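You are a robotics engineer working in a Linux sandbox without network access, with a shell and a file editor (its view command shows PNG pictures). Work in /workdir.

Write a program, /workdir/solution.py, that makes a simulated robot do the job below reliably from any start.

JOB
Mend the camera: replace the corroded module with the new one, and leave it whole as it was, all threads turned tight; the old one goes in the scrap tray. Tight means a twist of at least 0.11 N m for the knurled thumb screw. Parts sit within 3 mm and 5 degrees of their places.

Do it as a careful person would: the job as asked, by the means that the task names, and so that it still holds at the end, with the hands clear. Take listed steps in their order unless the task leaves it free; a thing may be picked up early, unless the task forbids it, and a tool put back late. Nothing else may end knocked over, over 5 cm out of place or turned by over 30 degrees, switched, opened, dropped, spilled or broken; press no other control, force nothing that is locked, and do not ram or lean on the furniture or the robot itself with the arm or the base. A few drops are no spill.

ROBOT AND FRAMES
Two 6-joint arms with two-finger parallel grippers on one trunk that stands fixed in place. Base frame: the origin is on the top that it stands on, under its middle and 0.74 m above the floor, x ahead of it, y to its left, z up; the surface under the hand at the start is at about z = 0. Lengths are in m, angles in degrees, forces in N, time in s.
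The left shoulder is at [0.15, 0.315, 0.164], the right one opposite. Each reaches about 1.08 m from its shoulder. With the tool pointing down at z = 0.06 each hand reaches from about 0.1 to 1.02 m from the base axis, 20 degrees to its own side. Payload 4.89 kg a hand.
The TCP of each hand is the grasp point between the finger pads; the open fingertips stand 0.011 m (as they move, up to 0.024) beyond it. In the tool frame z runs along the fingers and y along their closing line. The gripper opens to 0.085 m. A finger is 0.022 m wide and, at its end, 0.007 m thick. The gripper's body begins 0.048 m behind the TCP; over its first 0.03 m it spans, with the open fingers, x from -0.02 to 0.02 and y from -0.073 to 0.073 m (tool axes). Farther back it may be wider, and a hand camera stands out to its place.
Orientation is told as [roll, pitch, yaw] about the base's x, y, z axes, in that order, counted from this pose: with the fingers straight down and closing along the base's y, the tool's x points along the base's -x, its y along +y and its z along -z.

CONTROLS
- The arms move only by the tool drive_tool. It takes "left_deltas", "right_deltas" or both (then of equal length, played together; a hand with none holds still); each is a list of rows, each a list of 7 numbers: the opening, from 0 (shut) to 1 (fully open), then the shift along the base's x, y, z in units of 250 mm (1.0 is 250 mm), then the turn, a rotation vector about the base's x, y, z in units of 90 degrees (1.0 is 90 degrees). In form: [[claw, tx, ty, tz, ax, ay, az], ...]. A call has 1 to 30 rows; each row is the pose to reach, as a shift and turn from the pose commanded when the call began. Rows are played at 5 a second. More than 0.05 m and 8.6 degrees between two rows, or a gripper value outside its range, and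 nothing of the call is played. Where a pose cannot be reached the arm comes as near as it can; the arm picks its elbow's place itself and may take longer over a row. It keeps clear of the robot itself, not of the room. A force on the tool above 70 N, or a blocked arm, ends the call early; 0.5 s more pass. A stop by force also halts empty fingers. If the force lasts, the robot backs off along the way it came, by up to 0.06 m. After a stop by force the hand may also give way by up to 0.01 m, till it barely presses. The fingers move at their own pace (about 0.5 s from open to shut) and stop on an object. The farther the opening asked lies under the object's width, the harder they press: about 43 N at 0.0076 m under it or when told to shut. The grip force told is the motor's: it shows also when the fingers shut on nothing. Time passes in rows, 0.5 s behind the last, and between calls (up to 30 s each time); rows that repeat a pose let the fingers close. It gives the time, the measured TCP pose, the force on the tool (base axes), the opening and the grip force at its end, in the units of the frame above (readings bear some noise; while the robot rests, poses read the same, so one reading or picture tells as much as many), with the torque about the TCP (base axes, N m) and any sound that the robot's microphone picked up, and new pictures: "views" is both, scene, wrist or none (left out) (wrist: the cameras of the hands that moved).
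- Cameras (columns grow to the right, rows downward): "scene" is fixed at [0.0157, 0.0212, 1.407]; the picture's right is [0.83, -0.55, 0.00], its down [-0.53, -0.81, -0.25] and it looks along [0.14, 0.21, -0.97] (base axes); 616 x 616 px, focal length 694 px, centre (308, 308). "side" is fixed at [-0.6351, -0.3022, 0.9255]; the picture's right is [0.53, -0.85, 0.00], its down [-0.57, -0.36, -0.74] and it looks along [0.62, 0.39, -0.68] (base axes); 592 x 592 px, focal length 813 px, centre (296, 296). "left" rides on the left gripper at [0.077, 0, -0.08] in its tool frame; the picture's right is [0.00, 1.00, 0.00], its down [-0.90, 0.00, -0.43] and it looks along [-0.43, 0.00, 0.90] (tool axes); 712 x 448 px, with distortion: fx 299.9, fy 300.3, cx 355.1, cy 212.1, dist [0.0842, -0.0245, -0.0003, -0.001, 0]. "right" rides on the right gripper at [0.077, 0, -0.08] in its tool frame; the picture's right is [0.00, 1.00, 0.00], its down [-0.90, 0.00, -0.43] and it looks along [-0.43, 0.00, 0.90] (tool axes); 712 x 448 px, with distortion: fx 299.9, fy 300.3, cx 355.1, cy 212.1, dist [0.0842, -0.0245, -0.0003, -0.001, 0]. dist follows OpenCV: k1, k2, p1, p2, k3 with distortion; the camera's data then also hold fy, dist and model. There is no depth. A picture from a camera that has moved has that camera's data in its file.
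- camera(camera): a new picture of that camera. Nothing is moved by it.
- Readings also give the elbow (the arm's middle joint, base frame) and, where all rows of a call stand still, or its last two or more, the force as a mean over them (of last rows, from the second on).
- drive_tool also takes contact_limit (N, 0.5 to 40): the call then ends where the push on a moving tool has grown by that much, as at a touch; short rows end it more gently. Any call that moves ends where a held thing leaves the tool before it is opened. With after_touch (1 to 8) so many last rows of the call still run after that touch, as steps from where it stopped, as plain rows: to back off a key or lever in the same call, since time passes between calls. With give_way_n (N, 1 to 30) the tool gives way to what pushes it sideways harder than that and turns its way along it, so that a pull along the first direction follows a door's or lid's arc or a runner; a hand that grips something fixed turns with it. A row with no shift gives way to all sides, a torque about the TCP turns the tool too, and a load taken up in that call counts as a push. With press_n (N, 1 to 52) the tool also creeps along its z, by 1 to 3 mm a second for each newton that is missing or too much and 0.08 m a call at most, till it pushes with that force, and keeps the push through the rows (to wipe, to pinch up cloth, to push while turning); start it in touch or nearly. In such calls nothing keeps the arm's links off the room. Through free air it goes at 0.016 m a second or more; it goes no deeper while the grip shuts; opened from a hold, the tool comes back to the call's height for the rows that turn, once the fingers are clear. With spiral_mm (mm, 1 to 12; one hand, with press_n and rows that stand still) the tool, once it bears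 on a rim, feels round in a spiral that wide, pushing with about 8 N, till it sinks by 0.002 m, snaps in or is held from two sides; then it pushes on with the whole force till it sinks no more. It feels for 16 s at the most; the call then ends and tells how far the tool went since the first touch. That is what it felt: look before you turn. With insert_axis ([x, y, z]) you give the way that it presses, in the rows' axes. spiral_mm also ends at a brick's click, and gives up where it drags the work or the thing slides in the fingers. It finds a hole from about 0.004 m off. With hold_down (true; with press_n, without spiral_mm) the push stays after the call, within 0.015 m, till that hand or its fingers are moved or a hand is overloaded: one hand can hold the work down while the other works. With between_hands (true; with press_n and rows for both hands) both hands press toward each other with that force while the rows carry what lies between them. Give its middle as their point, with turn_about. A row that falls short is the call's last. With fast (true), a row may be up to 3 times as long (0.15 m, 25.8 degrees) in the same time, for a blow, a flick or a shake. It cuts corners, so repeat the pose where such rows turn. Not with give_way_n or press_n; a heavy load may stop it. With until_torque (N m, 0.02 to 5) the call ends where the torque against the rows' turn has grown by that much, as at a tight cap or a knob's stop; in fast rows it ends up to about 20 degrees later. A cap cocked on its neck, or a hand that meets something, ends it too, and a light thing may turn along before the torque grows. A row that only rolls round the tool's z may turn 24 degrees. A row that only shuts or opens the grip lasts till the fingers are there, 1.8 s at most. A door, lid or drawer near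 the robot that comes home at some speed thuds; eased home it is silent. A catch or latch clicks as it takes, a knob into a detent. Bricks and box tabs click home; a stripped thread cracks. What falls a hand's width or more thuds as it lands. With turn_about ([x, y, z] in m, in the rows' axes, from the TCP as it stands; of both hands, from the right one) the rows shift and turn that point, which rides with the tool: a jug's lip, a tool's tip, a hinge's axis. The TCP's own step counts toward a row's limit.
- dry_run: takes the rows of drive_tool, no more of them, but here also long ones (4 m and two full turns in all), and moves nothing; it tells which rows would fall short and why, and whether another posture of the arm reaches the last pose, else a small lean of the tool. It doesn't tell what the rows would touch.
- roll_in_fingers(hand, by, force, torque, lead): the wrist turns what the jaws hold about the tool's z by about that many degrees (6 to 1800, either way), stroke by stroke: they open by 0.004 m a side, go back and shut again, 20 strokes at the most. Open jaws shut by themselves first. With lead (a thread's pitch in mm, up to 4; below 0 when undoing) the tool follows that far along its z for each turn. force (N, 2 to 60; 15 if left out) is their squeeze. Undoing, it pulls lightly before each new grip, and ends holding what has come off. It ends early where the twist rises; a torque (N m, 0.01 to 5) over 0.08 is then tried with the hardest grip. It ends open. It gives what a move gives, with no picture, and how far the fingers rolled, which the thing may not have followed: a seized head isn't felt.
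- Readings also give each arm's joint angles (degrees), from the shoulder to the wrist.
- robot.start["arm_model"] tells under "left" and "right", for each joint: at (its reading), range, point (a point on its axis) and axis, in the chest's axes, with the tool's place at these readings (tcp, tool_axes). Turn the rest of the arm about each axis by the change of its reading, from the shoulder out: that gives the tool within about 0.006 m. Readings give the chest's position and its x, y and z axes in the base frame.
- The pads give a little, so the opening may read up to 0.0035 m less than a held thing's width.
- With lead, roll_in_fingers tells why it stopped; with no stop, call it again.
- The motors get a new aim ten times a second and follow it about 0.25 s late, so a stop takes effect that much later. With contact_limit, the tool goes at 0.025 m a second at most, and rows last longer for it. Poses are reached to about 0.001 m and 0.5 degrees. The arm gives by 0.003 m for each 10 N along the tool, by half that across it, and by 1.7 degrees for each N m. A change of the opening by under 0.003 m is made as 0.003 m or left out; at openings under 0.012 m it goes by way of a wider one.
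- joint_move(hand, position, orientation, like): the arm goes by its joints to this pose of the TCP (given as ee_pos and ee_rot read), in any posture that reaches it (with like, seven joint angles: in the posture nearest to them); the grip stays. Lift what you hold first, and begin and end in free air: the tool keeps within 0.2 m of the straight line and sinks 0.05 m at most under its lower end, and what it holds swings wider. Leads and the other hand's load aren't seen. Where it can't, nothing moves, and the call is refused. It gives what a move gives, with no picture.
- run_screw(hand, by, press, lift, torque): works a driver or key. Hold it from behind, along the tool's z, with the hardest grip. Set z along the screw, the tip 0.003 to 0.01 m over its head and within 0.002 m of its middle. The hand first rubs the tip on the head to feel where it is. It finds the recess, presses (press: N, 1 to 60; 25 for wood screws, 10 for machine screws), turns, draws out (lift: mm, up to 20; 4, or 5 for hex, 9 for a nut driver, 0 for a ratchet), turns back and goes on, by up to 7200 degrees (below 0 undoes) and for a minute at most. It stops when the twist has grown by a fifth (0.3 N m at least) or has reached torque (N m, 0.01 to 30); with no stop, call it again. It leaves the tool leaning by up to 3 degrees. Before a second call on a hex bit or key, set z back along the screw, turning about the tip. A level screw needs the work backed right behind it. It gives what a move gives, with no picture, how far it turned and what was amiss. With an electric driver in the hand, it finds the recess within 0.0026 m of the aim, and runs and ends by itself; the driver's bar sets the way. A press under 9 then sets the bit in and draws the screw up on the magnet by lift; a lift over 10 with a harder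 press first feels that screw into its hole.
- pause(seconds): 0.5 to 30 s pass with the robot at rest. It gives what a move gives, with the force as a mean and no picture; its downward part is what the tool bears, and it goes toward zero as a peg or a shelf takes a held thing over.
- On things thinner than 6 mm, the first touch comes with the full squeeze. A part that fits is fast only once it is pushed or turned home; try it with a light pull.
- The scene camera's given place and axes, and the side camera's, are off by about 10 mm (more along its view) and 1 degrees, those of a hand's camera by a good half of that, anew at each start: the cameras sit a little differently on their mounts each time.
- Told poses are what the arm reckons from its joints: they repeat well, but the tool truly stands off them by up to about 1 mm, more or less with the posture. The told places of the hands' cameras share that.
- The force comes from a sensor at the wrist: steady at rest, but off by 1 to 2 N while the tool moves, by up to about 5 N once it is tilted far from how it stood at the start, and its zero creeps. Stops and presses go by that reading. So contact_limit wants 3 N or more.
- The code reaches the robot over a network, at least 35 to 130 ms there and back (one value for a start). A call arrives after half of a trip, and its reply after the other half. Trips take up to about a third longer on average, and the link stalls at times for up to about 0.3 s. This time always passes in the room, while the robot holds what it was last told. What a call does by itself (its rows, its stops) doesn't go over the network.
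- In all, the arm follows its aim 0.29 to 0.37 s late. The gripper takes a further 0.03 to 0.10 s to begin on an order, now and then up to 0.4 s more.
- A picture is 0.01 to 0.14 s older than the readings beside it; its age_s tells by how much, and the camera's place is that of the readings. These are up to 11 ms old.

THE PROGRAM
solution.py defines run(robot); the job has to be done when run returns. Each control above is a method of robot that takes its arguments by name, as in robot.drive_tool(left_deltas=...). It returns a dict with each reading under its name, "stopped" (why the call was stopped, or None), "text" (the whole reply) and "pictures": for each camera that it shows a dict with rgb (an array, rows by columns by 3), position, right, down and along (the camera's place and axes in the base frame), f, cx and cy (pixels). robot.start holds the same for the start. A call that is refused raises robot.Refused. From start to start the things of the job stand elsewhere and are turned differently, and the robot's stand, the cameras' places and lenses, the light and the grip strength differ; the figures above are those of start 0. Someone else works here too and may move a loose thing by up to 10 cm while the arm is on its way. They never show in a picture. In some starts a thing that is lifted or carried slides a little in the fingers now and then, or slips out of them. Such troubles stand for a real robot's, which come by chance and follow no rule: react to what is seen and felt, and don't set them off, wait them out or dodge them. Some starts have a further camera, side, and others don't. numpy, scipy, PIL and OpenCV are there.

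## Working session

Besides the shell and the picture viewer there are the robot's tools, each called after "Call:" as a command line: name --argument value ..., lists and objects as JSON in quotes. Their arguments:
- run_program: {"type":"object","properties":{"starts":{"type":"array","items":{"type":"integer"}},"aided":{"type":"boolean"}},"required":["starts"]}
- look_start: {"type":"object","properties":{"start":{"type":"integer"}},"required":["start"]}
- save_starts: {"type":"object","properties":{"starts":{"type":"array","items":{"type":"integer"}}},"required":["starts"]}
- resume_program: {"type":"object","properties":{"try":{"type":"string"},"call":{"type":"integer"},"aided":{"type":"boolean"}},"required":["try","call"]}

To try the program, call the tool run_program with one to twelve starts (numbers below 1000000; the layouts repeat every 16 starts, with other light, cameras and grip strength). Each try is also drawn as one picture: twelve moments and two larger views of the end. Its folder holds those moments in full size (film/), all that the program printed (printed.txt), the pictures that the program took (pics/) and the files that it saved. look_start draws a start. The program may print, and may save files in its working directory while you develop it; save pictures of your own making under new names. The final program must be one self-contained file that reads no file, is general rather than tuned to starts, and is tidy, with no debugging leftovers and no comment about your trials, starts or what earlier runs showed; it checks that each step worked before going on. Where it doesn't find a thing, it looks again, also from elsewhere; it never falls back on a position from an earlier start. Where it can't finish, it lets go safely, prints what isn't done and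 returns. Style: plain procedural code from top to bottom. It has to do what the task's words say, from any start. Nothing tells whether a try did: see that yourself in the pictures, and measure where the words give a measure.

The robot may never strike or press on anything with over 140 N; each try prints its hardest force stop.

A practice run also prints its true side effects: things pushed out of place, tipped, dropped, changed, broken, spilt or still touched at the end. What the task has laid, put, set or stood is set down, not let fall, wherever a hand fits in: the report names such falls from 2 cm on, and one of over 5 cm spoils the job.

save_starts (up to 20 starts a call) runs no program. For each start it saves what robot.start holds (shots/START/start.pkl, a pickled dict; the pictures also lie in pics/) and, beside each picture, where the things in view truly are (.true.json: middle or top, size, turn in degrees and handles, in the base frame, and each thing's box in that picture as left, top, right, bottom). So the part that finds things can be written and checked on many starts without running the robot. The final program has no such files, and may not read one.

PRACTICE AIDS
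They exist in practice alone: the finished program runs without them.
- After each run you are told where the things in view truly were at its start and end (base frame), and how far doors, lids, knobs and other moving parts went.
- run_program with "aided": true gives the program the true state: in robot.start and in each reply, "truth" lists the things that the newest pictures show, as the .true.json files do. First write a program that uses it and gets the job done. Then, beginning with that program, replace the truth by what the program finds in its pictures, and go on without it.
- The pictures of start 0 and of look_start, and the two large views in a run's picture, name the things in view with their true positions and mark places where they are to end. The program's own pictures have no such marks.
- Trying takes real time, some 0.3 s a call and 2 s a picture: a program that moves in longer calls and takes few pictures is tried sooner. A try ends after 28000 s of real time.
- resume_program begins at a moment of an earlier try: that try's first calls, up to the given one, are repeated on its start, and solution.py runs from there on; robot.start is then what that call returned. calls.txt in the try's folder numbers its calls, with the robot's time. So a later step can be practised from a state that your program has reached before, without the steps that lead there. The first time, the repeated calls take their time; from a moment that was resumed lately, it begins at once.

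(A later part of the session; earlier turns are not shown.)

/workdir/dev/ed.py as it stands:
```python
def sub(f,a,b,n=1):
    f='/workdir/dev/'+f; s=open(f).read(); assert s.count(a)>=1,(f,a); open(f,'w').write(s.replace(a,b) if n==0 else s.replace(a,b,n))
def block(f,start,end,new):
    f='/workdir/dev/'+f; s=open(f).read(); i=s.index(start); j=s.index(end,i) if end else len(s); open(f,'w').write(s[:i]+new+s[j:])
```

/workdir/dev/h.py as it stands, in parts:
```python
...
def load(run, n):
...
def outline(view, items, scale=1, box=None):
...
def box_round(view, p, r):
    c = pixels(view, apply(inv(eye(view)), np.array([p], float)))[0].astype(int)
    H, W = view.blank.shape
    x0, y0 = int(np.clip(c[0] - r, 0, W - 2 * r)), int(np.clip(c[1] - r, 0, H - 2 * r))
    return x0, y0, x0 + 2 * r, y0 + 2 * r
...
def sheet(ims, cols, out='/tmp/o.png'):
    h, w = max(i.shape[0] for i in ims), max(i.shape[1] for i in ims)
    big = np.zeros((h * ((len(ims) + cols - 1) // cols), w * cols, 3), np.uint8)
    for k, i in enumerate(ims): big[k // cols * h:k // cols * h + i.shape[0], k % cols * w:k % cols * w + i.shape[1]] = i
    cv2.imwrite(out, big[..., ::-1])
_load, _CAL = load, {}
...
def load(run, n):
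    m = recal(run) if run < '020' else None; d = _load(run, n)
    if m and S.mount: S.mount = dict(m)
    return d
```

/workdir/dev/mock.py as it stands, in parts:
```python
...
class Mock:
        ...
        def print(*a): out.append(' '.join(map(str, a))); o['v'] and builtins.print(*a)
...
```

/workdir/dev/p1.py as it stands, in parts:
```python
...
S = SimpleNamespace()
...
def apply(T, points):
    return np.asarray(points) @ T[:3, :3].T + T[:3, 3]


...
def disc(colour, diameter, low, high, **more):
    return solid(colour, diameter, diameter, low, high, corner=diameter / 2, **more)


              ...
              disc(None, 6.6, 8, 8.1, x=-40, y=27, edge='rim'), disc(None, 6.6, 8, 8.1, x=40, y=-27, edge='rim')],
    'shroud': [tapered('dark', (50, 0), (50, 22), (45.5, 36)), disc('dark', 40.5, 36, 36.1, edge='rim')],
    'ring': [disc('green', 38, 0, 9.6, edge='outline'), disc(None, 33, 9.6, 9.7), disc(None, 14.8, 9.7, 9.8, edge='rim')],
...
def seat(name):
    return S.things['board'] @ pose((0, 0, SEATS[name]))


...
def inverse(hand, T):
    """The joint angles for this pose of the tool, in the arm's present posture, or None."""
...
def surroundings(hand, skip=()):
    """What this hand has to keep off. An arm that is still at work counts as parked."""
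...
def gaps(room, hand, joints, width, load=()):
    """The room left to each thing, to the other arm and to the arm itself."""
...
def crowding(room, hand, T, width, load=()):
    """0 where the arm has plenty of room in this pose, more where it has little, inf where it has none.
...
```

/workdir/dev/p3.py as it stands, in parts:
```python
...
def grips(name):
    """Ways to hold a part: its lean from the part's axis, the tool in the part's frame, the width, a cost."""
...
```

```bash
cd /workdir; cat > /tmp/a.py <<'E'
exec(open('/workdir/dev/h.py').read())
ims=[]
for run,n in (('019_start9',33),('019_start9',34),('019_start9',38),('019_start9',42),('019_start9',49),('019_start9',36)):
    d=_load(run,n); v=d['view']
    p=apply(S.things['board'],(0,0,0.04)) if n!=36 else S.things['ring'][:3,3]
    ims.append(outline(v,[],2,box_round(v,p,130)))
sheet(ims,3)
E
python3 /tmp/a.py
```

```text
(no output)
```

View /tmp/o.png

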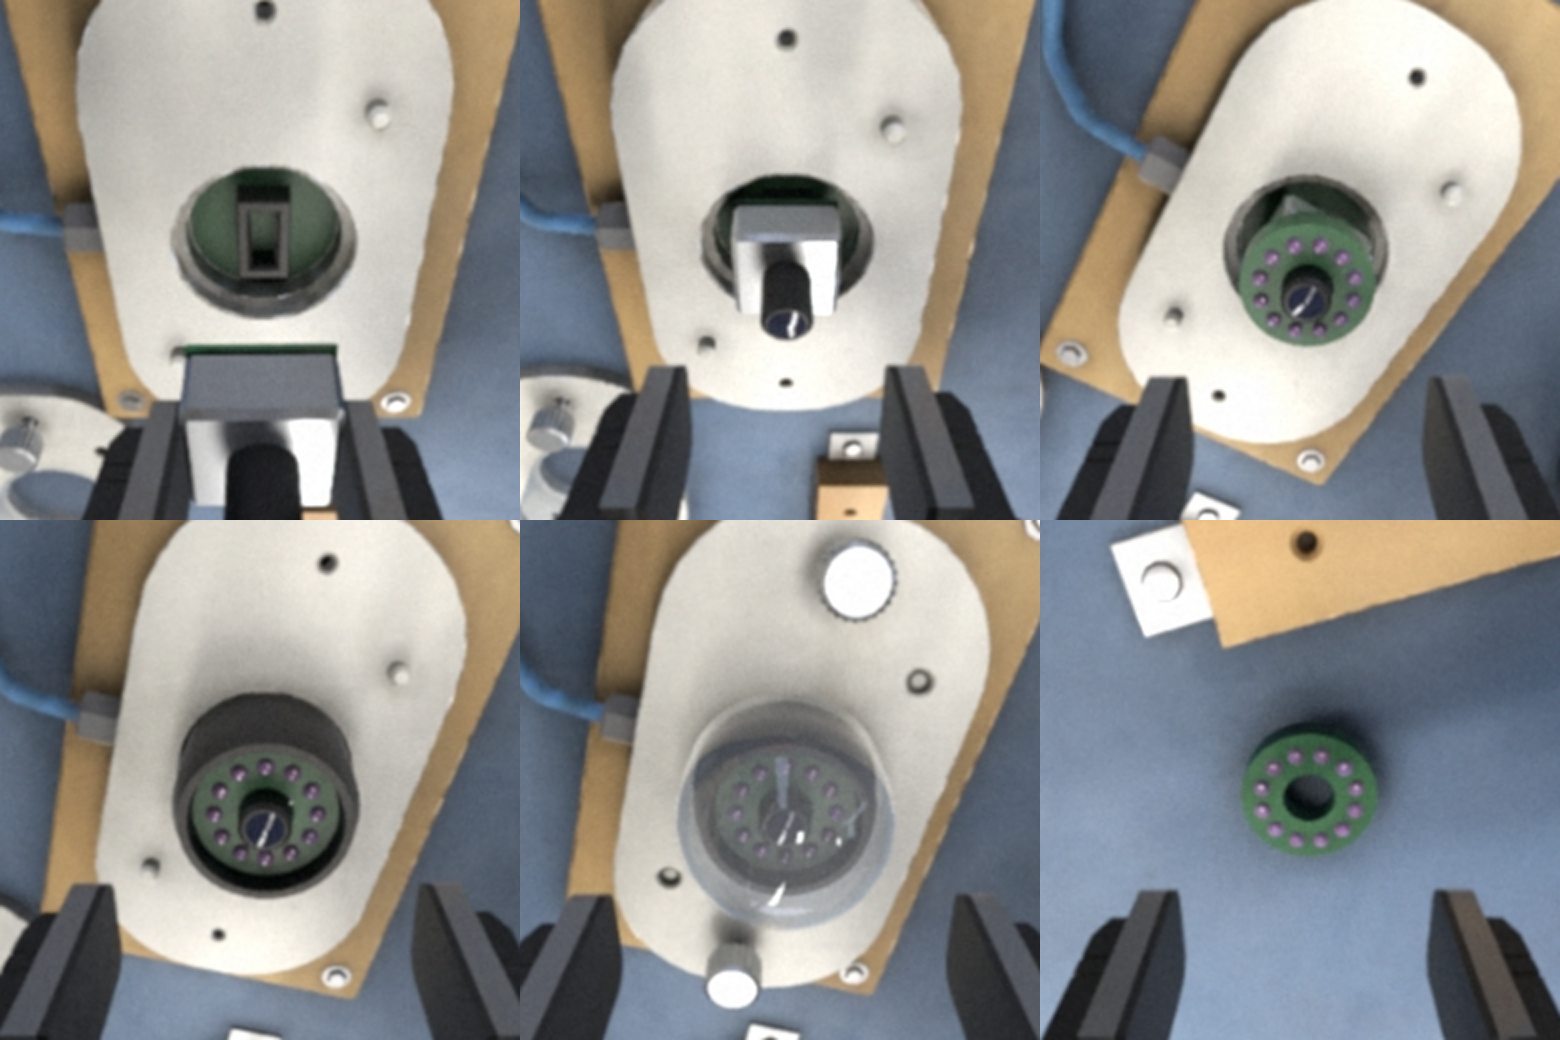

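```bash
cd /workdir; mkdir -p bak; cp dev/p1.py dev/p2.py dev/p3.py bak/; grep -h -A1 "attempt', 'bring" runs/019_*/log.txt | grep FIT | awk '{printf "%s %s %s %s; ", $2,$3,$4,$5}' | sed 's/like//g; s/\[[^;]*;/;/g' | tr ';' '\n' | sort | awk '{k=$1; a[k]=a[k]" "$NF} END{for(k in a) print k, a[k]}'; cat dev/bench.py | head -30; python3 dev/bench.py shroud 2>&1 | tail -8
```

```text
   
shroud  0.31 0.45 0.46 0.46 0.47 0.48 0.48 0.49 0.50 0.51 0.52 0.53 0.54 0.54 0.55 0.56 0.57 0.77 0.78 0.79 0.80 0.84 0.86 0.87 0.88 0.88 0.90 0.91
new  0.63 0.71 0.72 0.79 0.82 0.83 0.84 0.85 0.85 0.85 0.85 0.87 0.87 0.88 0.90 0.90 0.91
ring  0.95 0.96 0.96 0.97 0.97 0.97 0.98 0.98 0.99 0.99 0.99 0.99
old  0.70 0.71 0.73 0.79
cover  0.55 0.57 0.58 0.69 0.74 0.75 0.79 0.85 0.86 0.86 0.87 0.90 0.79
"""bench.py NAME..: fit errors on the saved pictures of resting parts"""
exec(open('/workdir/dev/h.py').read())
NAMES = {'cover': ('dome cover', 0.0275), 'shroud': ('lens shroud', 0.018), 'ring': ('infrared lamp ring', 0.005), 'new module': ('new module', 0), 'tray': ('scrap', 0.004)}
RUNS = [a for a in sys.argv[1:] if '_start' in a] or ['019_start0', '019_start5', '019_start9', '019_start14', '016_start1', '016_start5']
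for run in RUNS:
    E = {}
    for f in sorted(glob.glob('/workdir/runs/%s/v*.pkl' % run)):
        n = int(f[-7:-4])
        if n < 8 or run == '019_start0' and 45 < n < 95: continue
        d = load(run, n)
        if d['cam'] == 'scene' or S.held: continue
        for name in [a for a in sys.argv[1:] if a in NAMES]:
            t = d['T'].get(NAMES[name][0]); z = NAMES[name][1]
            if not t: continue
            c = np.array(t.get('centre', t.get('top')))
            if c[2] > 0.04 or norm(c - measured(S.hand)[:3, 3]) > 0.25 or norm((c - measured(S.hand)[:3, 3])[:2]) > 0.08: continue
            if name == 'new module':
                if name not in S.things or norm(S.things[name][:3, 3] - c) > 0.006: continue
                T = nudged(S.things[name], c - S.things[name][:3, 3])
            else: T = pose((*c[:2], 0), t['yaw'])
            like, F = fitted(name, backdrop(d['view'], (name,)), nudged(T, (0.002, -0.002, 0)), 0.003)
            E.setdefault(name, []).append((like, norm((F - T)[:2, 3]) * 1000))
    for name, e in E.items(): print(run, name, ' '.join('%.2f/%.1f' % x for x in e))
019_start0 shroud 0.89/1.3 0.83/0.7 0.88/1.4 0.82/0.9 0.84/0.9 0.88/1.5 0.87/1.2 0.81/0.7 0.84/1.0 0.89/1.3 0.82/0.9 0.84/0.8 0.87/1.2 0.83/0.6 0.79/0.3 0.81/0.7
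019_start5 shroud 0.82/0.8 0.77/0.9 0.82/0.9
019_start9 shroud 0.87/0.6 0.77/1.1 0.87/0.8
019_start14 shroud 0.88/1.3 0.72/1.0 0.80/1.3 0.72/1.0 0.87/1.8 0.93/2.1
016_start1 shroud 0.83/0.9
016_start5 shroud 0.83/0.4
```

```bash
cd /workdir; python3 - <<'E'
exec(open('dev/ed.py').read())
sub('p1.py',"disc('dark', 40.5, 36, 36.1, edge='rim')","disc(None, 40.5, 36, 36.1, edge='rim')")
E
python3 dev/bench.py shroud 2>&1 | tail -8; python3 - <<'E'
exec(open('/workdir/dev/h.py').read())
d=load('019_start9',40)
B=S.things['board']; S.things={k:v for k,v in S.things.items() if k not in ('ring','shroud')}; S.things['new module']=seat('new module')
room=surroundings(S.hand)
for g in grips('ring')[:24:4]:
    T=seat('ring')@g.tool; j=inverse(S.hand,T)
    if j is not None: print(dict(zip(S.things,np.round(gaps(room,S.hand,j,0.046)*1000,1)))['new module'], np.round(gaps(room,S.hand,j,0.038)*1000,1)[list(S.things).index('new module')], crowding(room,S.hand,T,0.049))
E
```

```text
019_start0 shroud 0.57/13.1 0.74/0.7 0.59/11.3 0.71/0.9 0.74/0.9 0.60/11.5 0.72/1.2 0.70/0.7 0.76/1.0 0.58/11.6 0.73/0.9 0.75/0.8 0.54/13.1 0.73/0.6 0.77/0.3 0.80/0.7
019_start5 shroud 0.76/0.8 0.73/0.9 0.77/0.9
019_start9 shroud 0.57/12.5 0.57/0.9 0.63/8.7
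019_start14 shroud 0.84/1.3 0.75/1.0 0.81/1.3 0.76/1.0 0.76/1.8 0.85/2.1
016_start1 shroud 0.88/0.9
016_start5 shroud 0.77/0.4
10.0 6.1 1.0494701010415288
6.0 3.1 inf
6.0 3.1 inf
10.0 6.1 1.1484785438038252
6.0 3.1 1.2084322823915374
6.0 3.1 1.2081445094787886
```

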